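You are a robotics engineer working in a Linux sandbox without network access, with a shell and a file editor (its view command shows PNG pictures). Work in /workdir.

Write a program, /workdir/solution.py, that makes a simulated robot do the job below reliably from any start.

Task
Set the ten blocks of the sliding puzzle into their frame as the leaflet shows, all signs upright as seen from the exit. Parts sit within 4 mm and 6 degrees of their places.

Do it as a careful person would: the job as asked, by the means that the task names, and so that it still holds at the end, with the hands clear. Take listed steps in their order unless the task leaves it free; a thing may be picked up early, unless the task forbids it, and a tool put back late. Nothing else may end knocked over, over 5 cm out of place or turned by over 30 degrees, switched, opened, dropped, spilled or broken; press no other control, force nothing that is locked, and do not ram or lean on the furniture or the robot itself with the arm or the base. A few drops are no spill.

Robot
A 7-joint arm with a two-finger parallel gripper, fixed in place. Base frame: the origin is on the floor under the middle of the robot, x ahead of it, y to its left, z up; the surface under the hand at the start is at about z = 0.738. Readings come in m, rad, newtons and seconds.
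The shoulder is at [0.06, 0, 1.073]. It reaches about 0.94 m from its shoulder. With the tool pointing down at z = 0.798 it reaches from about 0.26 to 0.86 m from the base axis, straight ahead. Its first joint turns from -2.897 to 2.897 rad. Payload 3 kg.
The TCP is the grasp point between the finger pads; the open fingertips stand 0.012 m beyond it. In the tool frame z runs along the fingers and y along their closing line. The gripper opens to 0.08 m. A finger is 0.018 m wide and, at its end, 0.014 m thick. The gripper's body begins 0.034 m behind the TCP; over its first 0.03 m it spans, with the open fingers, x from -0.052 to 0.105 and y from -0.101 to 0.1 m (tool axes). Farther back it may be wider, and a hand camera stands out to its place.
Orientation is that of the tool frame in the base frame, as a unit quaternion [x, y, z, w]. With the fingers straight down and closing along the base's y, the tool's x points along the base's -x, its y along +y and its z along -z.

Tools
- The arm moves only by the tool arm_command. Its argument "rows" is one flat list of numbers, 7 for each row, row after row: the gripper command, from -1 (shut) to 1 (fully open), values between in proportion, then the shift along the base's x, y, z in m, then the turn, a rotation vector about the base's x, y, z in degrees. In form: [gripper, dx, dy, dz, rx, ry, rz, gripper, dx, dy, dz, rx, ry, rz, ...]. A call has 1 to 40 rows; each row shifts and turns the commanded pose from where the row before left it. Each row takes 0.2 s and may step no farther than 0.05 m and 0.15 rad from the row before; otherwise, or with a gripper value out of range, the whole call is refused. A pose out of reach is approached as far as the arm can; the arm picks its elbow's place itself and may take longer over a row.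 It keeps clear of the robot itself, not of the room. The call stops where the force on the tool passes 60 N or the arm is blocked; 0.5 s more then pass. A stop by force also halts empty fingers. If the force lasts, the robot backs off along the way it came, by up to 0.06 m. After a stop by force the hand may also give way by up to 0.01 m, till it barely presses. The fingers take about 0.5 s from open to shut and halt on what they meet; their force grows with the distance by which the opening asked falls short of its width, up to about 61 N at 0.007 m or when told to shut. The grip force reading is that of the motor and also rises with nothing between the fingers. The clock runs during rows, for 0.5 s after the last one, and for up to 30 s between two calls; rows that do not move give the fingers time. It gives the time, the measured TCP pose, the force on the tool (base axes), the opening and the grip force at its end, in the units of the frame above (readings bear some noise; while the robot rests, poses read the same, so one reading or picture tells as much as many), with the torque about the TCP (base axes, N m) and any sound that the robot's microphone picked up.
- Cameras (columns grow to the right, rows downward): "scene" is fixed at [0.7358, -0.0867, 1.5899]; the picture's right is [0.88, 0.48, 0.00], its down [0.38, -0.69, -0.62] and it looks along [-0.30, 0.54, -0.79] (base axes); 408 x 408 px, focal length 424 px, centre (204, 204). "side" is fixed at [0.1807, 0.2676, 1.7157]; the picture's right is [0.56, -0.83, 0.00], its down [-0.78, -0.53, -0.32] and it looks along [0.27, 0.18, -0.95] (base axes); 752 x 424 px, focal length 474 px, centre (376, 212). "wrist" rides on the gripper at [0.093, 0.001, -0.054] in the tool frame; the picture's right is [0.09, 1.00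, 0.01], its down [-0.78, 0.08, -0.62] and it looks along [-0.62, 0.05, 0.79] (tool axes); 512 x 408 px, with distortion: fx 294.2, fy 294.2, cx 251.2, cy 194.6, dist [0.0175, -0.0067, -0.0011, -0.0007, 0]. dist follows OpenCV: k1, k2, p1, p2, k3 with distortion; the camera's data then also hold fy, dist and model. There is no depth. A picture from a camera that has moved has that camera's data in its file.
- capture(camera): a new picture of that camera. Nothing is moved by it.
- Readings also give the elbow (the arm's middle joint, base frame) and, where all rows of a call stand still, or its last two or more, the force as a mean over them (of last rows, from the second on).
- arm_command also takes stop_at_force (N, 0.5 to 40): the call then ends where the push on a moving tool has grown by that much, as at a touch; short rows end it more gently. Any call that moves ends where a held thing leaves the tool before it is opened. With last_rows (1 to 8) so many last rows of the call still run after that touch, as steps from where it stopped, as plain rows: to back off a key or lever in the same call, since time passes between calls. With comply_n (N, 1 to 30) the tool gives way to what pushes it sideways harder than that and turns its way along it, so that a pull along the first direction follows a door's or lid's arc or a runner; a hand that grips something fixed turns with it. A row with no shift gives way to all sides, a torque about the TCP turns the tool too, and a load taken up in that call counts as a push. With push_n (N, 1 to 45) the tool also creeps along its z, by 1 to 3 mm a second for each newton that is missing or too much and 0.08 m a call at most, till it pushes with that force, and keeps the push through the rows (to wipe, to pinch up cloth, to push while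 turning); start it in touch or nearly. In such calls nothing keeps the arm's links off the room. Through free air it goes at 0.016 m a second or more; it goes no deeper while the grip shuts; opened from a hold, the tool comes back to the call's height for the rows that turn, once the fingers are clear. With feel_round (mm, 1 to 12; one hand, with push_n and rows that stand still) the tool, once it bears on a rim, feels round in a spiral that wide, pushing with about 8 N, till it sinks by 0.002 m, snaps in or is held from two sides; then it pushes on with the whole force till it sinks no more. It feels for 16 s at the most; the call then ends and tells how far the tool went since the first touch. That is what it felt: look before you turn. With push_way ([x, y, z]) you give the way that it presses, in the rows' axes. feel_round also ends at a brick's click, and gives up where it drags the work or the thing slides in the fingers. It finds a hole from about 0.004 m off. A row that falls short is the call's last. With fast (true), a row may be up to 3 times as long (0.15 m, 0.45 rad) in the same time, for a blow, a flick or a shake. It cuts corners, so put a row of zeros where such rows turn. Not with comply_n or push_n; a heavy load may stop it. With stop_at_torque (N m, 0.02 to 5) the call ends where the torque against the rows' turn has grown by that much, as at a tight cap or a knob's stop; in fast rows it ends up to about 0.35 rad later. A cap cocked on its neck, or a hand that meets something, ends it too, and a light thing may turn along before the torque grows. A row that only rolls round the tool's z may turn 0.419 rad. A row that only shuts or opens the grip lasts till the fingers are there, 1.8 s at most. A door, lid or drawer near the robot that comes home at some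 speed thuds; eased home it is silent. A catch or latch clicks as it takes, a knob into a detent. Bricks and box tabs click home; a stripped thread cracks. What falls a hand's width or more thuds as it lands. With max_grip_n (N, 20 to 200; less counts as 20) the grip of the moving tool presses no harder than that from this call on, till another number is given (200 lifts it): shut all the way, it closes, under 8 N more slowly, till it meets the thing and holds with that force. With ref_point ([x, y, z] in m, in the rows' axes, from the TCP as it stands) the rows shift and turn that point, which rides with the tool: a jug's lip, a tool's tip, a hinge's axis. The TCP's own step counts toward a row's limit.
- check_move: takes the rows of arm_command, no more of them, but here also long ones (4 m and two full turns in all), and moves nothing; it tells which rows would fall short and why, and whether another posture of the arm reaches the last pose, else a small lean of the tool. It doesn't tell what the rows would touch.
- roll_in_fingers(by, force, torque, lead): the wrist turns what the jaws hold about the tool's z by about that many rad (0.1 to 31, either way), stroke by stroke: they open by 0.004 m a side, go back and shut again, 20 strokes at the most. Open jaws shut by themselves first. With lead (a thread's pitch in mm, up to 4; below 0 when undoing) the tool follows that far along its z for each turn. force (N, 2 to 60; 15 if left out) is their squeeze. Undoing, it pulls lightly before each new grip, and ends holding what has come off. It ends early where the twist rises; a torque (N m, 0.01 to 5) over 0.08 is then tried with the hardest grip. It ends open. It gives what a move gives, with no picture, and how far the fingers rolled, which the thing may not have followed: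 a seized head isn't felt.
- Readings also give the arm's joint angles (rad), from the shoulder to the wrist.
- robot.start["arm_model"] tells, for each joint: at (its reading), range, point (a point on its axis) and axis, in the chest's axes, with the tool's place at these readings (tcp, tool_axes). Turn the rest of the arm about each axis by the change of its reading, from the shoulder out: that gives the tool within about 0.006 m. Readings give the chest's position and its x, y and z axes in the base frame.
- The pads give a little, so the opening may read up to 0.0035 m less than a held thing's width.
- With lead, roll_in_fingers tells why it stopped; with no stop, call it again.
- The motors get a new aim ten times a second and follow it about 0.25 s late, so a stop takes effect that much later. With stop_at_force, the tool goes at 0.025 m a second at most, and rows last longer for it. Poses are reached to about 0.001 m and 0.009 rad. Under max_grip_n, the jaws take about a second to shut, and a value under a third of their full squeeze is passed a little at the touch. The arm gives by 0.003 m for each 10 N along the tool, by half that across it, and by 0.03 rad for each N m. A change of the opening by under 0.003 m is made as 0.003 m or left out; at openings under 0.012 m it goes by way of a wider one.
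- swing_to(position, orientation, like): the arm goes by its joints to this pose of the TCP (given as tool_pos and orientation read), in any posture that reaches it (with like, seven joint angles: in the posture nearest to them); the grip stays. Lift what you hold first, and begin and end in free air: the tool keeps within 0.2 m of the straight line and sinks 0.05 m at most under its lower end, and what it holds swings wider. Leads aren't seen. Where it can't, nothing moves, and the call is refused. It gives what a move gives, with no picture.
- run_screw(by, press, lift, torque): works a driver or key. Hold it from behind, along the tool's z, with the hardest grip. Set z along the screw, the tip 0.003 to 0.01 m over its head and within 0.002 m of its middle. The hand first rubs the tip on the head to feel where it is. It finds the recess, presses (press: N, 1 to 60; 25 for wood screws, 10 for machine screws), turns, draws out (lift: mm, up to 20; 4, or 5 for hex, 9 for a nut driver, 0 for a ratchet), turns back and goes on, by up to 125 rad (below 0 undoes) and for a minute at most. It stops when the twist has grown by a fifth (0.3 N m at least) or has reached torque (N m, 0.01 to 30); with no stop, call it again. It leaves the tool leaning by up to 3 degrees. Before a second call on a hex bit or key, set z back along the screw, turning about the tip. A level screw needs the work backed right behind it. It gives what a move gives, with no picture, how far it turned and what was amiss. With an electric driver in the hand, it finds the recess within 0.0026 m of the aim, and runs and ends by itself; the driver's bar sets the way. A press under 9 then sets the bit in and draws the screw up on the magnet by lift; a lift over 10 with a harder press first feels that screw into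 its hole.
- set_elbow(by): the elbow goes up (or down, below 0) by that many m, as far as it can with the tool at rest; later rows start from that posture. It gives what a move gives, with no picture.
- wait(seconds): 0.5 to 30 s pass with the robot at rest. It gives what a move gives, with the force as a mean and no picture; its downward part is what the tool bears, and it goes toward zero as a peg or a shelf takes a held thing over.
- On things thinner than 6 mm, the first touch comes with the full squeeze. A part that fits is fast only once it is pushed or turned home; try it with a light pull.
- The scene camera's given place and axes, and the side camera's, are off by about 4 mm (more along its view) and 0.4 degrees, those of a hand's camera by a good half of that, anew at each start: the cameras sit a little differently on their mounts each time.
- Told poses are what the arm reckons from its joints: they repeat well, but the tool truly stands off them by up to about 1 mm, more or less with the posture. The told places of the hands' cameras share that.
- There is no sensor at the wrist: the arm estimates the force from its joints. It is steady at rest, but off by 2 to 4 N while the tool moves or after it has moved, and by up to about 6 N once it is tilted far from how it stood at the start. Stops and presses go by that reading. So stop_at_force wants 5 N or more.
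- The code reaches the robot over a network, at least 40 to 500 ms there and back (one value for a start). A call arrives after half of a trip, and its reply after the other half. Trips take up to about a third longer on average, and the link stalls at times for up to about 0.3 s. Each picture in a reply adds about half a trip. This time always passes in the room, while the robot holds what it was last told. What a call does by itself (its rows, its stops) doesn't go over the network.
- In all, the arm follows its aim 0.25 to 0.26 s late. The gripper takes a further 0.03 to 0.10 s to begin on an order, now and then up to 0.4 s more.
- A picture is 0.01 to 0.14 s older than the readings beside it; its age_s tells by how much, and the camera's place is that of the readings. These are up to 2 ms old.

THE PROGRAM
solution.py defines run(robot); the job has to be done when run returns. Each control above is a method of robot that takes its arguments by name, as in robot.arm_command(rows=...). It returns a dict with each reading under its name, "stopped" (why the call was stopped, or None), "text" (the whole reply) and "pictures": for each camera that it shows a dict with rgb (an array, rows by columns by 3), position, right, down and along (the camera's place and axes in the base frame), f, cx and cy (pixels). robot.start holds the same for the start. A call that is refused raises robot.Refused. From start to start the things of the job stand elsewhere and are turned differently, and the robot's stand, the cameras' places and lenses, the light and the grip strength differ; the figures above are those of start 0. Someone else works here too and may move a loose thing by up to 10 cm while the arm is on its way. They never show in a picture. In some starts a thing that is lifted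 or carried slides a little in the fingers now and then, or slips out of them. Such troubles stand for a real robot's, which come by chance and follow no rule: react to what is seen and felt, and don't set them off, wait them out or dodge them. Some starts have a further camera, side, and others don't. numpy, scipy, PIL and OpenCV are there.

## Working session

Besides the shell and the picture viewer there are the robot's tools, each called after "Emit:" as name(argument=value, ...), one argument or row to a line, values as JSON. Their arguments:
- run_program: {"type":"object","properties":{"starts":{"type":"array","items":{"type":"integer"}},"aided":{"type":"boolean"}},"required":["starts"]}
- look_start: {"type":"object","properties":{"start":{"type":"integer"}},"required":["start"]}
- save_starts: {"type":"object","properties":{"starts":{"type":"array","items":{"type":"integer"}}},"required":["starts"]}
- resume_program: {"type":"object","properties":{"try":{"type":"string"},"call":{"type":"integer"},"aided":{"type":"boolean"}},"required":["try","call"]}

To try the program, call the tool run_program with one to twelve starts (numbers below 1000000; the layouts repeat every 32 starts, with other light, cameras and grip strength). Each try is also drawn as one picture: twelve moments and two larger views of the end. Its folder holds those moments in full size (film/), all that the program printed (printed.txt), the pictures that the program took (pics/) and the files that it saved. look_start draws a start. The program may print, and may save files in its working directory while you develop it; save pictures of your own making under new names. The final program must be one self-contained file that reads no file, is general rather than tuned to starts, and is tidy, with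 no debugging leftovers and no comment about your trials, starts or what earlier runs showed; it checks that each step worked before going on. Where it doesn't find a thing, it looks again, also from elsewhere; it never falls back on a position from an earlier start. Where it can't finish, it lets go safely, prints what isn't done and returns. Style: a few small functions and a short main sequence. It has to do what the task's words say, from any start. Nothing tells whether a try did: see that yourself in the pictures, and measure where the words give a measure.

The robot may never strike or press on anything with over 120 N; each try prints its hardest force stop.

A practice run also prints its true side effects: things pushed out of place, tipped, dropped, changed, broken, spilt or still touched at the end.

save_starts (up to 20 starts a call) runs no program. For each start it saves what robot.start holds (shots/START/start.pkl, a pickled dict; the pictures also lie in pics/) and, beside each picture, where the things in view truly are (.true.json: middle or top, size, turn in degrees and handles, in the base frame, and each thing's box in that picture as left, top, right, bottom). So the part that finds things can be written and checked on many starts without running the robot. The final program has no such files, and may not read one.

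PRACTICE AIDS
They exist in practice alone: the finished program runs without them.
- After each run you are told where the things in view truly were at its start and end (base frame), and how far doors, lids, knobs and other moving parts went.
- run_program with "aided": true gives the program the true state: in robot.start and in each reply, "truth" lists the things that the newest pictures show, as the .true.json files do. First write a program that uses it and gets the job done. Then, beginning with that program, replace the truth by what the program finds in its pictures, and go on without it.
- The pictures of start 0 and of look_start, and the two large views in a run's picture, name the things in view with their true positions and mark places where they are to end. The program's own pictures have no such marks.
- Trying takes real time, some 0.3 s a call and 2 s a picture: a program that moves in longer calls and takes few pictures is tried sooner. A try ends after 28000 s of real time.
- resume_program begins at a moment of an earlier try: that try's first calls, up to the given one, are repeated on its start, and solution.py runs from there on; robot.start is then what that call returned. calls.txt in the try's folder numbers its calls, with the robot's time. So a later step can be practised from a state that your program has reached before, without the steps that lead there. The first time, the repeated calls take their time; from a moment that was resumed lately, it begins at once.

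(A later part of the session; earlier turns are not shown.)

Emit:
run_program(
  starts=[0,1,8],
  aided=true,
)

```text
start 0: the program ran to its end; ended at 408 s after 226 calls; force stops 0; side effects: none; picture: runs/013_start0/film.png
truly, at the start (base frame, m): puzzle frame middle [0.53, 0.399, 0.747], turned -27.0 degrees; big red block middle [0.407, 0.285, 0.748], turned -139.0 degrees; wide green block middle [0.373, 0.687, 0.748], turned 43.0 degrees; long blue block middle [0.443, 0.579, 0.748], turned -130.0 degrees; long blue block middle [0.538, 0.543, 0.748], turned -29.0 degrees; long blue block middle [0.304, 0.285, 0.748], turned -143.0 degrees; long blue block middle [0.329, 0.474, 0.748], turned -162.0 degrees; small yellow block middle [0.543, 0.226, 0.748], turned -45.0 degrees; small yellow block middle [0.707, 0.426, 0.748], turned -98.0 degrees; small yellow block middle [0.611, 0.187, 0.748], turned 27.0 degrees; small yellow block middle [0.674, 0.473, 0.748], turned 42.0 degrees; drip dish middle [0.742, 0.16, 0.748], turned -78.0 degrees; stand foot middle [0.877, -0.097, 0.767], turned -14.0 degrees
truly, at the end (base frame, m): puzzle frame middle [0.531, 0.402, 0.747], turned -27.0 degrees; big red block middle [0.552, 0.441, 0.758], turned -26.0 degrees; wide green block middle [0.532, 0.402, 0.758], turned -27.0 degrees; long blue block middle [0.512, 0.462, 0.758], turned -27.0 degrees; long blue block middle [0.487, 0.41, 0.758], turned -28.0 degrees; long blue block middle [0.564, 0.37, 0.758], turned -27.0 degrees; long blue block middle [0.591, 0.421, 0.758], turned -27.0 degrees; small yellow block middle [0.505, 0.384, 0.758], turned -28.0 degrees; small yellow block middle [0.466, 0.371, 0.758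], turned -27.0 degrees; small yellow block middle [0.531, 0.371, 0.758], turned -28.0 degrees; small yellow block middle [0.544, 0.331, 0.758], turned -27.0 degrees; leaflet middle [0.772, 0.594, 0.871], turned -51.0 degrees; small tea glass middle [0.867, 0.316, 0.768], turned 0.0 degrees; drip dish middle [0.742, 0.16, 0.748], turned -78.0 degrees; small tea glass middle [0.884, 0.224, 0.768], turned -51.0 degrees; small tea glass middle [0.902, 0.142, 0.768], turned -24.0 degrees
Setback: the hand can't bring a red block to its place.
open: []

start 1: the program ran to its end; ended at 381 s after 213 calls; force stops 0; side effects: none; picture: runs/013_start1/film.png
truly, at the start (base frame, m): puzzle frame middle [0.504, 0.15, 0.758], turned -91.0 degrees; big red block middle [0.562, 0.359, 0.759], turned -54.0 degrees; wide green block middle [0.656, 0.461, 0.759], turned 0.0 degrees; long blue block middle [0.84, 0.355, 0.759], turned -113.0 degrees; long blue block middle [0.654, 0.196, 0.759], turned 112.0 degrees; long blue block middle [0.788, 0.497, 0.759], turned 144.0 degrees; long blue block middle [0.837, 0.126, 0.759], turned 158.0 degrees; small yellow block middle [0.747, 0.397, 0.759], turned -79.0 degrees; small yellow block middle [0.777, 0.123, 0.759], turned -119.0 degrees; small yellow block middle [0.732, 0.262, 0.759], turned -144.0 degrees; small yellow block middle [0.685, 0.373, 0.759], turned -13.0 degrees
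truly, at the end (base frame, m): puzzle frame middle [0.507, 0.152, 0.758], turned -91.0 degrees; big red block middle [0.549, 0.152, 0.769], turned -91.0 degrees; wide green block middle [0.508, 0.153, 0.769], turned -91.0 degrees; long blue block middle [0.495, 0.194, 0.769], turned -91.0 degrees; long blue block middle [0.55, 0.194, 0.769], turned -91.0 degrees; long blue block middle [0.493, 0.11, 0.769], turned -91.0 degrees; long blue block middle [0.548, 0.109, 0.769], turned -91.0 degrees; small yellow block middle [0.451, 0.111, 0.769], turned -91.0 degrees; small yellow block middle [0.48, 0.138, 0.769], turned -91.0 degrees; small yellow block middle [0.453, 0.195, 0.769], turned -91.0 degrees; small yellow block middle [0.481, 0.167, 0.769], turned -91.0 degrees; small tea glass middle [0.814, -0.035, 0.777], turned -106.0 degrees; drip dish middle [0.72, -0.156, 0.76], turned -104.0 degrees; leaflet middle [1.01, 0.196, 0.875], turned -90.0 degrees; small tea glass middle [0.88, -0.111, 0.777], turned -117.0 degrees
open: []

start 8: the program ran to its end; ended at 399 s after 211 calls; force stops 0; side effects: none; picture: runs/013_start8/film.png
truly, at the start (base frame, m): puzzle frame middle [0.42, 0.556, 0.743], turned -38.0 degrees; big red block middle [0.297, 0.822, 0.744], turned 65.0 degrees; wide green block middle [0.2, 0.717, 0.744], turned -53.0 degrees; long blue block middle [0.225, 0.574, 0.744], turned 146.0 degrees; long blue block middle [0.368, 0.376, 0.744], turned -19.0 degrees; long blue block middle [0.591, 0.568, 0.744], turned 174.0 degrees; long blue block middle [0.439, 0.714, 0.744], turned 92.0 degrees; small yellow block middle [0.516, 0.481, 0.744], turned 78.0 degrees; small yellow block middle [0.33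, 0.444, 0.744], turned 52.0 degrees; small yellow block middle [0.26, 0.49, 0.744], turned -178.0 degrees; small yellow block middle [0.545, 0.393, 0.744], turned -85.0 degrees; room door lever middle [-0.28, 0.445, 1.014], turned to -0.0 degrees (shut 0.0, open 40.0)
truly, at the end (base frame, m): puzzle frame middle [0.421, 0.557, 0.743], turned -38.0 degrees; big red block middle [0.45, 0.594, 0.754], turned -38.0 degrees; wide green block middle [0.421, 0.558, 0.754], turned -37.0 degrees; long blue block middle [0.414, 0.622, 0.754], turned -38.0 degrees; long blue block middle [0.488, 0.565, 0.754], turned -38.0 degrees; long blue block middle [0.375, 0.574, 0.754], turned -38.0 degrees; long blue block middle [0.449, 0.517, 0.754], turned -38.0 degrees; small yellow block middle [0.39, 0.543, 0.754], turned -38.0 degrees; small yellow block middle [0.422, 0.48, 0.754], turned -38.0 degrees; small yellow block middle [0.346, 0.537, 0.754], turned -38.0 degrees; small yellow block middle [0.415, 0.524, 0.754], turned -37.0 degrees; leaflet middle [0.606, 0.793, 0.858], turned -39.0 degrees; small tea glass middle [0.767, 0.545, 0.762], turned -21.0 degrees; small tea glass middle [0.79, 0.479, 0.762], turned -44.0 degrees; drip dish middle [0.697, 0.314, 0.743], turned -44.0 degrees
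truly, parts that move: room door lever turns from 0 (shut) to 40 (open) degrees: -0 at the start, -0 to -0 on the way, -0 at the end
Setback: the red piece is not where it was.
open: []
```

```bash
cd /workdir && ls && wc -l src/*.py && cat mk.sh build.py dev_tail.py && cat src/a_base.py
```

```text
build.py
cal.pkl
collect1.py
dev_tail.py
draw.py
fitglyph.py
geo.py
glyphs.pkl
glyphs0.pkl
mk.sh
offl.py
pics
replay.py
room.pkl
runs
sheet.py
shots
show.py
sol.py
solution.py
src
start0
t_bias.py
t_cal.py
t_frame.py
t_lag.py
t_lag2.py
t_marks.py
t_room.py
t_room2.py
v
  229 src/a_base.py
  425 src/b_vision.py
  124 src/c_room.py
  121 src/d_arm.py
  227 src/e_scene.py
  207 src/f_plan.py
  175 src/g_act.py
  224 src/h_main.py
 1732 total
cd /workdir && python3 build.py && cat sol.py dev_tail.py > solution.py && python3 -c "import solution"
import glob,pickle,textwrap
g=pickle.load(open('/workdir/glyphs.pkl','rb'))
t='# The signs: stroke width and the strokes\' points, in mm from the middle of the block\'s top.\nSIGNS = {\n'
for k in ('red','green','blue','yellow'):
    w,S=g[k]; parts=[' '.join(f'{x+0:.1f},{y+0:.1f}'.replace('-0.0','0.0') for x,y in s) for s in S]
    head=f'    "{k}": ({w:.2f}, '; lines=['']
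    for i,p in enumerate(parts):
        p+='' if i==len(parts)-1 else ' | '
        if len(head)+len(lines[-1])+len(p)>115: lines.append('')
        lines[-1]+=p
    t+=head+('\n'+' '*len(head)).join(f'"{l}"' for l in lines)+'),\n'
t+='}'
src=''.join(open(f).read() for f in sorted(glob.glob('/workdir/src/[a-y]_*.py'))).replace('#SIGNS#',t)
open('/workdir/sol.py','w').write(src.rstrip()+'\n')


class _Rec:
    def __init__(self, robot):
        self._r = robot; self.start = robot.start; self.Refused = robot.Refused; self.log = []
    def __getattr__(self, name):
        def call(**kw):
            try: o = getattr(self._r, name)(**kw)
            except self.Refused as e:
                self.log.append((name, kw, str(e))); dev('REFUSED', name, e); raise
            self.log.append((name, kw, o))
            if o.get('stopped'): dev('  STOP', o['stopped'][:60], o.get('force'))
            return o
        return call

_run = run
def run(robot):
    import pickle, time, traceback
    global dev
    r = _Rec(robot); t = time.process_time(); f = open('dev.txt', 'w')
    def dev(*a): print('[%d]' % len(r.log), *[round(float(x), 4 if a[0] in ('table', 'rough') else 2) if isinstance(x, (float, np.floating)) else x for x in a], file=f, flush=True)
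    try: _run(r)
    except Exception: dev(traceback.format_exc()); print(traceback.format_exc()[-300:])
    dev('calls', len(r.log), 'cpu %.0f' % (time.process_time() - t))
    pickle.dump((dict(robot.start), r.log), open('log.pkl', 'wb'))
"""Set the ten blocks of a sliding puzzle into their frame, as its leaflet shows.

The wrist camera finds the frame and the blocks by their outlines and signs. Each block is taken with a
grip that suits both where it lies and where it goes, measured in the fingers, eased in between its
neighbours and checked. Lengths are in metres and angles in radians, unless a name or comment says otherwise.
"""

import contextlib
import functools
import itertools
from dataclasses import dataclass, replace

import cv2
import numpy as np
from scipy import ndimage
from scipy.optimize import least_squares, minimize
from scipy.spatial import Delaunay
from scipy.spatial.transform import Rotation

def dev(*a): pass  #DEV
MM = 0.001
DEG = np.pi / 180

# The puzzle at scale 1. Seen from the exit, x runs to the right and y away; a sign's top is at +y.
PITCH = 29 * MM
FLOOR = 10 * MM
RIM = 18 * MM
RAIL = 12 * MM
BLOCK_HEIGHT = 20 * MM
BEVEL = 1.0 * MM
HALF = {
    "frame": np.array([70.5, 85.0, 9.0]) * MM,
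    "red": np.array([28.7, 28.7, 10.0]) * MM,
    "green": np.array([28.7, 14.2, 10.0]) * MM,
    "blue": np.array([14.2, 28.7, 10.0]) * MM,
    "yellow": np.array([14.2, 14.2, 10.0]) * MM,
}
COUNT = {"red": 1, "green": 1, "blue": 4, "yellow": 4}

# The leaflet's places in the order of its steps: kind of block, then x and y in cells from the frame's middle.
SLOTS = [
    ("red", 0, 1.5),
    ("green", 0, 0),
    ("blue", -1.5, 1.5), ("blue", 1.5, 1.5),
    ("blue", -1.5, -0.5), ("blue", 1.5, -0.5),
    ("yellow", -0.5, -1), ("yellow", 0.5, -1),
    ("yellow", -1.5, -2), ("yellow", 1.5, -2),
]

#SIGNS#

# Typical colours, relative to the grey of the room.
COLOURS = {
    "grey": (1.0, 1.0, 1.0), "red": (1.1, 0.40, 0.38), "green": (0.47, 0.8, 0.54), "blue": (0.47, 0.70, 1.1),
    "yellow": (1.35, 1.04, 0.42), "floor": (1.25, 1.0, 0.69), "frame": (0.6, 0.39, 0.32), "dish": (0.27, 0.53, 0.6),
}

# The leaflet's sheet, and its pictures as ellipses: middle and half sizes in mm, then brightness.
LEAFLET = np.array([0.41, 0.295])
LEAFLET_LEAN = 30 * DEG
LEAFLET_PICTURES = [
    (-85, 279, 108, 9, 0.65), (-146, 213, 37, 21, 0.35), (-49, 208, 45, 26, 0.5), (49, 208, 48, 27, 0.5),
    (147, 212, 33, 23, 0.55), (-146, 127, 38, 23, 0.5), (-46, 123, 47, 31, 0.55), (49, 127, 38, 22, 0.55),
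    (-97, 49, 50, 28, 0.25), (99, 46, 30, 37, 0.3),
]
DISH_HEIGHT = 22 * MM
GLASS_RADIUS = 26 * MM
GLASS_HEIGHT = 56 * MM
GLASS_MATCH = 0.38

# The robot. The hand's boxes (middle, half sizes) are in the tool frame, the forearm's corners in the wrist's.
SHOULDER = np.array([0.06, 0.0, 1.073])
ROUGH_TABLE = 0.738
STRETCH = (0.27, 0.709)
WRIST_MIDDLE = 45 * DEG
WRIST_RANGE = 162 * DEG
WIDEST = 0.08
GRIP_FORCE = 30
HAND = [((0, 0, -0.047), (0.022, 0.103, 0.014)), ((0, 0, -0.08), (0.032, 0.103, 0.022)),
        ((-0.036, 0, -0.068), (0.017, 0.025, 0.03)), ((0, -0.022, -0.13), (0.042, 0.066, 0.028)),
        ((0, 0, -0.225), (0.042, 0.042, 0.07))]
FOREARM = ((-0.04, 0.12), (-0.06, 0.125), (-0.05, 0.05))

# How the work is done.
UP = np.array([0.0, 0.0, 1.0])
CARRY = 45 * MM
GRIP_DEPTHS = (14 * MM, 9 * MM, 6 * MM)
RELEASE = 7 * MM
GOOD_SIGN = 0.7
PLACED = (2.5 * MM, 3.5 * DEG)


class Mishap(Exception):
    """A step did not go as planned; the scene has to be looked at anew."""


# ---------------------------------------------------------------- geometry

def pose(position=(0, 0, 0), turn=(0, 0, 0)):
    """The 4 x 4 matrix of a position and a rotation vector."""
    matrix = np.eye(4)
    matrix[:3, :3] = cv2.Rodrigues(np.array(turn, float))[0]
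    matrix[:3, 3] = position
    return matrix


def level_pose(x, y, z, yaw):
    return pose((x, y, z), (0, 0, yaw))


def shifted(matrix, shift):
    return pose(shift) @ matrix


def apply(matrix, points):
    return np.asarray(points) @ matrix[:3, :3].T + matrix[:3, 3]


def unapply(matrix, points):
    return (np.asarray(points) - matrix[:3, 3]) @ matrix[:3, :3]


def yaw_of(matrix):
    return np.arctan2(matrix[1, 0] - matrix[0, 1], matrix[0, 0] + matrix[1, 1])


def turn_between(start, end):
    """The rotation vector, in base axes, from one pose to another."""
    return Rotation.from_matrix(end[:3, :3] @ start[:3, :3].T).as_rotvec()


def wrap(angle):
    return (angle + np.pi) % (2 * np.pi) - np.pi


def norm(vectors):
    return np.linalg.norm(vectors, axis=-1)


def unit(vectors):
    return vectors / (norm(vectors)[..., None] + 1e-12)


def lattice(*axes):
    """All combinations of the given coordinates, one to a row."""
    return np.stack(np.meshgrid(*axes, indexing="ij"), -1).reshape(-1, len(axes)).astype(float)


def box_corners(box):
    return apply(box[0], lattice((-1, 1), (-1, 1), (-1, 1)) * box[1])


def box_distance(box, points):
    """Signed distance from points to a box, given as (pose, half sizes)."""
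    over = np.abs(unapply(box[0], points)) - box[1]
    return norm(np.maximum(over, 0)) + np.minimum(over.max(-1), 0)


def drum_distance(drum, points):
    """Signed distance from points to an upright cylinder, given as (x, y, radius, top)."""
    over = np.stack([norm(points[..., :2] - drum[:2]) - drum[2], points[..., 2] - drum[3]], -1)
    return norm(np.maximum(over, 0)) + np.minimum(over.max(-1), 0)


def screened(eye, points, boxes, margin):
    """Which points have one of the boxes between them and the eye."""
    hidden = np.zeros(len(points), bool)
    for matrix, half in boxes:
        origin = unapply(matrix, eye)
        way = unapply(matrix, points) - origin + 1e-12
        near, far = (-half - margin - origin) / way, (half + margin - origin) / way
        enter, leave = np.minimum(near, far).max(1), np.maximum(near, far).min(1)
        hidden |= (enter < leave) & (enter < 1) & (leave > 0)
    return hidden


@dataclass(eq=False)
class Body:
    """The frame or a block, with the pose of its middle and how well it matched the pictures."""
    kind: str
    pose: np.ndarray
    scale: float = 1.0
    sure: bool = False
    outline_match: float = 0.0
    sign_match: float = 0.0
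    spread: float = 1.0

    @property
    def centre(self):
        return self.pose[:3, 3]

    @property
    def box(self):
        return self.pose, HALF[self.kind] * self.scale

    @property
    def level(self):
        return self.pose[2, 2] > np.cos(3 * DEG)

    def world(self, points):
        return apply(self.pose, np.asarray(points) * self.scale)

    def local(self, points):
        return unapply(self.pose, points) / self.scale

    def changed(self, change):
        """A copy that is shifted and turned in its own axes and rescaled by the seven numbers."""
        return replace(self, pose=self.pose @ pose(change[:3], change[3:6]), scale=self.scale * (1 + change[6]))

    def solids(self):
        """The boxes that the body is made of."""
        if self.kind != "frame":
            return [self.box]
        x, y, z = HALF["frame"]
        parts = [((0, 0, FLOOR / 2 - z), (x, y, FLOOR / 2))]
        for side in (-1, 1):
            parts.append(((side * (x - RAIL / 2), 0, 0), (RAIL / 2, y, z)))
            parts.append(((0, side * (y - RAIL / 2), 0), (x, RAIL / 2, z)))
        return [(self.pose @ pose(np.multiply(at, self.scale)), np.multiply(half, self.scale)) for at, half in parts]


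def finger_boxes(opening):
    """The two fingers in the tool frame: a tip and a thicker shank each."""
    boxes = []
    for side in (-1, 1):
        boxes.append((pose((0, side * (opening / 2 + 0.007), 0.003)), np.array([0.009, 0.007, 0.009])))
        boxes.append((pose((0, side * (opening / 2 + 0.014), -0.022)), np.array([0.0105, 0.013, 0.016])))
    return boxes
```

```bash
cd /workdir && cat src/b_vision.py
```

```text
# ---------------------------------------------------------------- pictures

def grey_of(rgb):
    """The colour that the grey room has in a picture."""
    pixels = cv2.blur(rgb.astype(np.float32), (5, 5)).reshape(-1, 3)
    pixels = pixels[(np.ptp(pixels, axis=1) < 0.3 * pixels.max(1)) & (pixels.max(1) > 35)]
    if len(pixels) == 0:
        return np.full(3, 100.0, np.float32)
    return np.median(pixels / pixels.mean(1, keepdims=True), 0) * np.median(pixels.mean(1))


def tint(colours):
    """Colour without its brightness; it fades towards grey in the dark."""
    colours = np.asarray(colours, np.float32)
    mean = colours.mean(-1, keepdims=True)
    return (colours - mean) / (mean + 0.05)


def camera_pose(picture):
    axes = np.array([picture["right"], picture["down"], picture["along"]]).T
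    return pose(picture["position"], Rotation.from_matrix(axes).as_rotvec())


class View:
    """A white-balanced picture with its camera and the boxes of the hand that hide part of it."""

    def __init__(self, picture, grey, colours, mount=np.eye(4), hand=()):
        self.rgb = picture["rgb"].astype(np.float32) / np.float32(grey)
        self.bright = self.rgb.mean(-1)
        self.colours, self.hand = colours, list(hand)
        self.told = camera_pose(picture)
        self.pose = self.told @ mount
        self.focal = np.array([picture["f"], picture.get("fy", picture["f"])])
        self.middle = np.array([picture["cx"], picture["cy"]]) - 0.5
        self.dist = np.array(picture.get("dist", np.zeros(5)), float)
        self.size = np.array(self.bright.shape[::-1])

    @property
    def eye(self):
        return self.pose[:3, 3]

    def pixel_size(self, point):
        return max(unapply(self.pose, point)[2], 0.02) / self.focal[0]

    def distort(self, flat):
        k1, k2, p1, p2, k3 = self.dist
        x, y = flat[..., 0], flat[..., 1]
        r2 = np.minimum(x * x + y * y, 2.0)
        gain = 1 + r2 * (k1 + r2 * (k2 + r2 * k3))
        return np.stack([x * gain + 2 * p1 * x * y + p2 * (r2 + 2 * x * x),
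                         y * gain + 2 * p2 * x * y + p1 * (r2 + 2 * y * y)], -1)

    def project(self, points, camera=None):
        local = unapply(self.pose if camera is None else camera, points)
        flat = np.clip(local[..., :2] / np.maximum(local[..., 2:], 1e-4), -5, 5)
        return self.distort(flat) * self.focal + self.middle

    def rays(self, pixels):
        seen = (np.asarray(pixels, float) - self.middle) / self.focal
        flat = seen
        for _ in range(3):
            flat = flat + seen - self.distort(flat)
        return np.concatenate([flat, np.ones_like(flat[..., :1])], -1) @ self.pose[:3, :3].T

    def on_plane(self, pixels, point, normal=(0, 0, 1)):
        rays = self.rays(pixels)
        return self.eye + rays * (np.dot(np.subtract(point, self.eye), normal) / (rays @ normal + 1e-12))[..., None]

    def inside(self, pixels, border=2):
        return ((pixels >= border) & (pixels <= self.size - 1 - border)).all(-1)

    def shows(self, points, boxes=(), margin=1.5 * MM):
        """Which points are in the picture and hidden neither by the hand nor by the boxes."""
        return self.inside(self.project(points), 4) & ~screened(self.eye, points, [*self.hand, *boxes], margin)

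    def outline_mask(self, boxes):
        mask = np.zeros(self.bright.shape, np.uint8)
        for box in boxes:
            corners = box_corners(box)
            if unapply(self.pose, corners)[:, 2].min() > 0.005:
                cv2.fillConvexPoly(mask, cv2.convexHull(np.rint(self.project(corners)).astype(np.int32)), 1)
        return mask > 0

    def labels(self):
        """For each pixel, the index of the colour that explains it best in some light or shade."""
        smooth = cv2.GaussianBlur(self.rgb, (0, 0), 0.8)
        misses = []
        for name, colour in self.colours.items():
            colour = np.float32(colour)
            shade = np.clip(smooth @ colour / (colour @ colour), *((0, 9) if name == "grey" else (0.25, 1.7)))
            misses.append(((smooth - shade[..., None] * colour) ** 2).sum(-1))
        return np.argmin(misses, 0)

    def soft(self):
        return cv2.GaussianBlur(self.bright, (0, 0), 1.5)

    def own(self):
        return np.float32(ndimage.binary_dilation(self.outline_mask(self.hand), iterations=6))

    def masks(self):
        labels = self.labels()
        return {name: np.float32(labels == index) for index, name in enumerate(self.colours)}


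def sample(image, pixels, outside=0.0):
    """Interpolate an image at an array of pixel positions of any shape."""
    flat = np.float32(pixels).reshape(-1, 2)
    padded = np.concatenate([flat, np.zeros((512 - len(flat) % 512, 2), np.float32)]).reshape(-1, 512, 2)
    values = cv2.remap(image, padded, None, cv2.INTER_LINEAR, borderValue=(outside,) * 3)
    return values.reshape(-1, *image.shape[2:])[:len(flat)].reshape(*np.shape(pixels)[:-1], *image.shape[2:])


def square_grid(reach, step):
    """A square of points round the origin of a plane; the first index runs along x."""
    count = int(round(reach / step))
    line = np.arange(-count, count + 1) * step
    return lattice(line, line, [0]).reshape(len(line), len(line), 3)


def sum_within(running, pixels):
    """The sum of an image over the convex hull of some pixels, given the running sums along its rows."""
    hull = cv2.convexHull(np.float32(pixels))[:, 0]
    sides = np.roll(hull, -1, 0) - hull
    points = hull + np.arange(0.5, 20)[:, None, None] / 20 * sides
    return sample(running, np.clip(points, 0, np.array(running.shape[::-1]) - 1)).mean(0) @ sides[:, 1]


def peak_of(scores):
    return np.unravel_index(np.argmax(scores), scores.shape)


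# ---------------------------------------------------------------- measuring a body

@dataclass
class Marks:
    """Points of a body, each seen somewhere on a line in the picture that has the given normal."""
    view: View
    points: np.ndarray
    pixels: np.ndarray
    normals: np.ndarray
    weights: np.ndarray

    def misses(self, body, camera=None):
        return ((self.view.project(body.world(self.points), camera) - self.pixels) * self.normals).sum(-1)


def box_outline(half, eye):
    """The edges (start, end, outward normal) that bound a bevelled box as the eye sees it."""
    edges = []
    for axis in range(3):
        along = np.eye(3)[axis]
        for signs in itertools.product((-1, 1), repeat=2):
            side = np.insert(signs, axis, 0)
            corner = side * (half - 1.35 * BEVEL)
            facing = side * (eye - corner) - BEVEL
            # A face that is seen at a grazing angle mirrors the room and loses its colour.
            if np.sum(facing > 0) == 1 and np.sort(facing)[2] > 0.2 * norm(np.cross(along, corner - eye)):
                normal = unit(np.cross(along, corner - eye))
                normal *= np.sign(normal @ side)
                reach = along * (half[axis] - 2 * MM)
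                edges.append((corner + BEVEL * normal - reach, corner + BEVEL * normal + reach, normal))
    return edges


def edge_stations(view, body, boxes):
    """Points along the body's visible edges, with their pixels and outward normals in the picture."""
    rows = [np.zeros((0, 9))]
    for start, end, normal in box_outline(HALF[body.kind], body.local(view.eye)):
        count = int(np.clip(norm(np.subtract(*view.project(body.world([start, end])))) / 4, 2, 60))
        rows.append(np.c_[np.linspace(start, end, count), np.tile([*unit(end - start), *normal], (count, 1))])
    rows = np.concatenate(rows)
    points, alongs, outs = np.split(rows[view.shows(body.world(rows[:, :3]), boxes)], 3, axis=1)
    pixels = view.project(body.world(points))
    normals = unit(view.project(body.world(points + MM * alongs)) - pixels)[:, ::-1] * (1, -1)
    outward = ((view.project(body.world(points + MM * outs)) - pixels) * normals).sum(-1)
    return points, pixels, normals * np.sign(outward)[:, None]


def edge_offsets(profiles, offsets, colour, reach):
    """Where along each colour profile the given colour ends, and how distinct that step is."""
    unlike = np.minimum(norm(tint(profiles) - tint(colour)), 0.7)
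    blur = 2 * max(1.0, reach / 6)
    steps = ndimage.gaussian_filter1d(unlike, blur, axis=1, order=1, mode="nearest") * blur * 2.5
    rough = np.argmax(steps * (1 - 0.5 * (offsets / reach) ** 2) * (np.abs(offsets) <= reach), axis=1)
    rows = np.arange(len(profiles))[:, None]
    inner = profiles[rows, rough[:, None] - np.arange(3, 7)].mean(1)
    outer = unit(profiles[rows, rough[:, None] + np.arange(3, 7)].mean(1))
    # Across the background's colour, the shadows on it have no say in where the edge is.
    across = unit(inner - (inner * outer).sum(-1, keepdims=True) * outer)
    slope = -ndimage.gaussian_filter1d((profiles * across[:, None]).sum(-1), 1.0, axis=1, order=1)
    near = rough[:, None] + np.arange(-4, 5)
    shares = np.maximum(slope[rows, near], 0) ** 3 + 1e-15
    return (shares * offsets[near]).sum(1) / shares.sum(1), steps[rows[:, 0], rough]


def edge_marks(view, body, boxes, reach):
    """Look for the body's outline within a distance of where it is expected."""
    points, pixels, normals = edge_stations(view, body, boxes)
    reach = float(np.clip(reach / view.pixel_size(body.centre), 2, 24))
    offsets = np.arange(-int(2 * reach) - 8, int(2 * reach) + 9) / 2
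    lines = pixels[:, None] + offsets[:, None] * normals[:, None]
    aside = normals[:, None, ::-1] * (1, -1)
    profiles = np.mean([sample(view.rgb, np.clip(lines + k * aside, 0, view.size - 1)) for k in range(-2, 3)], 0)
    found, strength = edge_offsets(profiles, offsets, view.colours[body.kind], reach)
    return Marks(view, points, pixels + found[:, None] * normals, normals, np.clip((strength - 0.04) / 0.08, 0, 1))


@functools.cache
def sign_image(kind):
    """The sign's ink, ten pixels to the millimetre, the first index along y."""
    width, strokes = SIGNS[kind]
    image = np.zeros((2404, 2404), np.uint8)
    for stroke in strokes.split("|"):
        points = np.array([point.split(",") for point in stroke.split()], float)
        cv2.polylines(image, [np.rint(points * 40 + 1201.5).astype(np.int32)], False, 255, round(width * 40))
    image = cv2.resize(np.float32(image) / 255, (601, 601), interpolation=cv2.INTER_AREA)
    return -image if kind == "yellow" else image


@functools.cache
def blurred_sign(kind, tenths):
    return cv2.GaussianBlur(sign_image(kind), (0, 0), max(tenths, 1))


def sign_at(kind, points, blur):
    """How much brighter than the block's paint its sign is at points of its top."""
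    return sample(blurred_sign(kind, min(round(blur * 1e4), 20)), points[..., :2] * 1e4 + 300)


def sign_reach(kind):
    return (22 if kind == "red" else 11.5) * MM


def sign_marks(view, block, boxes, reach):
    """Match the block's sign near where it is expected. Gives marks and the correlation, or None if unseen."""
    top, up = block.world((0, 0, BLOCK_HEIGHT / 2)), block.pose[:3, 2]
    area = block.world(lattice((-1, 0, 1), (-1, 0, 1), [0]) * sign_reach(block.kind) + (0, 0, BLOCK_HEIGHT / 2))
    if unit(view.eye - top) @ up < 0.25 or view.shows(area, boxes, 0).mean() < 0.7:
        return None
    corners = view.project(area)
    low = np.maximum(corners.min(0), 0).astype(int)
    high = np.minimum(corners.max(0) + 1, view.size).astype(int)
    pixels = np.stack(np.meshgrid(np.arange(low[0], high[0]), np.arange(low[1], high[1])), -1).astype(float)
    spots = view.on_plane(pixels, top, up)
    points = block.local(spots)
    used = (np.abs(points[..., :2]) < sign_reach(block.kind)).all(-1)
    used &= view.shows(spots.reshape(-1, 3), boxes, 0.5 * MM).reshape(used.shape)
    if used.sum() < 60 or min(used.shape) < 5:
        return None
    size = view.pixel_size(top)
    ink = cv2.GaussianBlur(sign_at(block.kind, points, 0.5 * size), (0, 0), 0.6)
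    pad = int(np.clip(reach / size, 1, 20))
    window = np.pad(view.bright, pad, "edge")[low[1]:high[1] + 2 * pad, low[0]:high[0] + 2 * pad]
    scores = cv2.matchTemplate(window, ink, cv2.TM_CCOEFF_NORMED, mask=np.float32(used))
    scores = np.nan_to_num(scores, posinf=0, neginf=0)
    shift = np.array(peak_of(scores)[::-1]) - pad
    slopes = np.stack(np.gradient(ink)[::-1], -1)[used]
    seen, expected, pixels = sample(view.bright, pixels[used] + shift), ink[used], pixels[used] + shift
    terms = np.c_[expected, np.ones(len(seen)), pixels - pixels.mean(0)]
    lighting = np.linalg.lstsq(terms, seen, rcond=None)[0]
    steep = norm(slopes) > 0.35 * norm(slopes).max()
    slide = np.clip((terms @ lighting - seen)[steep] / max(lighting[0], 0.02) / norm(slopes[steep]), -1.5, 1.5)
    normals = unit(slopes[steep])
    weights = norm(slopes[steep]) ** 2
    weights *= min(len(weights) / 2, 80) / (weights.sum() + 1e-9) * (scores.max() > 0.5)
    return Marks(view, points[used][steep], pixels[steep] + slide[:, None] * normals, normals, weights), scores.max()


def best_change(body, marks, freedom, change, softness):
    """Robust least squares for the change of a body, which is expected to be within `freedom`."""
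    free = np.flatnonzero(freedom)
    weights = np.concatenate([mark.weights for mark in marks])

    def misses(trial):
        moved = body.changed(trial)
        return np.concatenate([mark.misses(moved) for mark in marks])

    start = misses(change)
    slopes = np.array([(misses(change + 1e-5 * np.eye(7)[index]) - start) / 1e-5 for index in free]).T
    prior, step = np.diag(freedom[free] ** -2.0), np.zeros(len(free))
    for width in np.geomspace(3 * softness, softness, 6):
        trust = weights / (1 + ((start + slopes @ step) / width) ** 2) ** 2
        normal = slopes.T @ (trust[:, None] * slopes) + prior
        step = np.linalg.solve(normal, -slopes.T @ (trust * start) - prior @ change[free])
    return change + np.eye(7)[free].T @ step, np.sqrt(np.linalg.eigvalsh(np.linalg.inv(normal)[:2, :2]).max())


def freedom(shift=0.01, height=0.0, lean=0.0, yaw=0.2, scale=0.0):
    return np.array([shift, shift, height, lean, lean, yaw, scale])


def fit(body, views, free, boxes=(), reaches=(4, 2, 1, 1)):
    """Refine a body's pose in the views, searching within the given reaches (mm) in turn."""
    change, moved = np.zeros(7), body
    for reach in reaches:
        edges = [edge_marks(view, moved, boxes, reach * MM) for view in views]
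        signs = [sign_marks(view, moved, boxes, reach * MM) for view in views if body.kind != "frame"]
        signs = [sign for sign in signs if sign]
        softness = max(1.5, 0.6 * reach * MM / min(view.pixel_size(body.centre) for view in views))
        change, spread = best_change(body, edges + [sign[0] for sign in signs], free, change, softness)
        moved = body.changed(change)
    hits = np.concatenate([(np.abs(mark.misses(moved)) < 1.5) & (mark.weights > 0) for mark in edges])
    sign_match = max((sign[1] for sign in signs), default=0.0)
    return replace(moved, outline_match=hits.sum() / max(len(hits), 8), sign_match=sign_match, spread=spread)


def sightings_of(body, views, boxes, reaches):
    """The body's marks in those views that show it about where it is thought to be."""
    marks = []
    for view in views:
        if len(edge_stations(view, body, boxes)[0]) < 10 or view.pixel_size(body.centre) > 1.5 * MM:
            continue
        seen = fit(body, [view], freedom(height=0.003, lean=0.003), boxes, reaches)
        if seen.outline_match > 0.6 and (body.kind == "frame" or seen.sign_match > 0.8):
            sign = body.kind != "frame" and sign_marks(view, seen, boxes, MM)
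            mark = sign[0] if sign else edge_marks(view, seen, boxes, MM)
            weights = mark.weights * (np.abs(mark.misses(seen)) < 1.5)
            marks.append(replace(mark, weights=weights * (8 if sign else 20) / (weights.sum() + 10)))
    return marks


def calibrate_mount(sightings, table, scale, doubt):
    """Solve for the camera's true place on its bracket, with the table, the scale and the bodies that it saw."""
    units = np.r_[[2.5 * MM] * 3, [0.25 * DEG] * 3, doubt, 0.1, np.tile([0.02, 0.02, 0.1], len(sightings))]

    def unpack(numbers):
        numbers = numbers * units
        size = scale + numbers[7]
        bodies = [replace(body, scale=size, pose=level_pose(*(body.centre[:2] + change[:2]),
                                                            table + numbers[6] + size * HALF[body.kind][2],
                                                            yaw_of(body.pose) + change[2]))
                  for body, change in zip(sightings, numbers[8:].reshape(-1, 3))]
        return pose(numbers[:3], numbers[3:6]), bodies

    def residuals(numbers):
        mount, bodies = unpack(numbers)
        return np.concatenate([numbers, *(np.sqrt(mark.weights) * mark.misses(body, mark.view.told @ mount)
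                                          for body, marks in zip(bodies, sightings.values()) for mark in marks)])

    return unpack(least_squares(residuals, np.zeros(len(units)), method="lm", ftol=1e-4).x)


# ---------------------------------------------------------------- finding things

def frame_pattern(grid, yaw):
    """Weights over a grid for the frame's rails, for the inside, and for a band round the outside."""
    over = (np.abs(unapply(level_pose(0, 0, 0, yaw), grid))[..., :2] - HALF["frame"][:2]).max(-1)
    zones = (over < 0) & (over > -RAIL), over < -RAIL - 8 * MM, (over > 10 * MM) & (over < 22 * MM)
    return [np.float32(zone / zone.sum()) for zone in zones]


def search_frame(view, middle, reach, table, scale):
    """The likeliest place of the frame near a point, with its exit at either end, and a score up to 1."""
    step = 3 * MM * scale
    ground = square_grid(reach + 0.12, step) + (*middle[:2], table + 0.9 * RIM * scale)
    pixels = view.project(ground)
    wood = sample(view.masks["frame"], pixels)
    filling = sample(view.masks["floor"] + 0.8 * sum(view.masks[kind] for kind in COUNT), pixels)
    best = (-1.0, None, None)
    for yaw in np.arange(0, np.pi, 5 * DEG):
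        rails, inside, outside = frame_pattern(square_grid(0.135, 3 * MM), yaw)
        rim = cv2.filter2D(wood, -1, rails - inside - outside / 2, borderType=cv2.BORDER_CONSTANT)
        core = cv2.filter2D(filling, -1, inside - outside / 2, borderType=cv2.BORDER_CONSTANT)
        scores = np.sqrt(np.maximum(rim, 0) * np.maximum(core, 0)) * (norm(ground[..., :2] - middle[:2]) < reach)
        if scores.max() > best[0]:
            best = (scores.max(), ground[peak_of(scores)], yaw)
    score, (x, y, _), yaw = best
    return Body("frame", level_pose(x, y, table + scale * RIM / 2, yaw), scale), score


def exit_evidence(view, frame, boxes):
    """Above 0 if the bright label is at the end of the frame that is taken for its exit, below 0 if opposite."""
    evidence = 0.0
    for end in (-1, 1):
        spots = [frame.world(lattice(np.r_[xs, -xs] * MM, [end * (HALF["frame"][1] - RAIL / 2)], [RIM / 2]))
                 for xs in (np.arange(14, 26), np.arange(36, 56))]
        label, rail = [sample(view.bright, view.project(points[view.shows(points, boxes)])) for points in spots]
        if min(len(label), len(rail)) >= 8:
            evidence -= end * np.clip(np.median(label) / (np.median(rail) + 0.02) - 1.6, -0.6, 0.6)
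    return evidence


def search_sign(view, kind, plane, reach, scale, yaws):
    """The best match of a block's sign near the origin of a plane. Gives the correlation and the block."""
    step = sign_reach(kind) / 14
    ground = square_grid(sign_reach(kind) + reach, step)
    seen = sample(cv2.GaussianBlur(view.bright, (0, 0), max(0.3, 0.4 * step / view.pixel_size(plane[:3, 3]))),
                  view.project(apply(plane, ground * scale)))
    grid = square_grid(sign_reach(kind), step)
    disc = np.float32(norm(grid) < 1.08 * sign_reach(kind))
    blur = np.hypot(0.5 * step, 0.7 * view.pixel_size(plane[:3, 3]))
    best = (-1.0, None)
    for yaw in yaws:
        ink = sign_at(kind, unapply(level_pose(0, 0, 0, yaw), grid), blur)
        scores = np.nan_to_num(cv2.matchTemplate(seen, ink, cv2.TM_CCOEFF_NORMED, mask=disc), posinf=0, neginf=0)
        if scores.max() > best[0]:
            x, y, _ = ground[tuple(np.add(peak_of(scores), len(grid) // 2))] * scale
            best = (scores.max(), Body(kind, plane @ level_pose(x, y, -scale * BLOCK_HEIGHT / 2, yaw), scale))
    return best


def colour_spots(view, kind, height, scale, known):
    """Points of a level plane that show a patch of a block's colour which the known boxes do not explain."""
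    step = 2 * MM
    mask = view.masks[kind] * ~ndimage.binary_dilation(view.outline_mask(known), iterations=2)
    pixels = np.argwhere(ndimage.binary_opening(mask))[:, ::-1]
    spots = view.on_plane(pixels, (0, 0, height))
    spots = spots[(norm(spots - view.eye) < 0.6) & (view.rays(pixels)[:, 2] < 0)]
    if len(spots) == 0:
        return []
    lines = [np.arange(low - 0.03, high + 0.03, step) for low, high in zip(spots.min(0)[:2], spots.max(0)[:2])]
    ground = lattice(*lines, [height]).reshape(len(lines[0]), -1, 3)
    radius = HALF[kind][:2].min() * scale
    patch = cv2.morphologyEx(sample(mask, view.project(ground)), cv2.MORPH_CLOSE, np.ones((7, 7)))
    cover = cv2.GaussianBlur(patch, (0, 0), 0.7 * radius / step)
    found = []
    while cover.max() > 0.33 and len(found) < 12:
        found.append(ground[peak_of(cover)])
        cover[norm(ground - found[-1]) < 1.5 * radius] = 0
    return found
```

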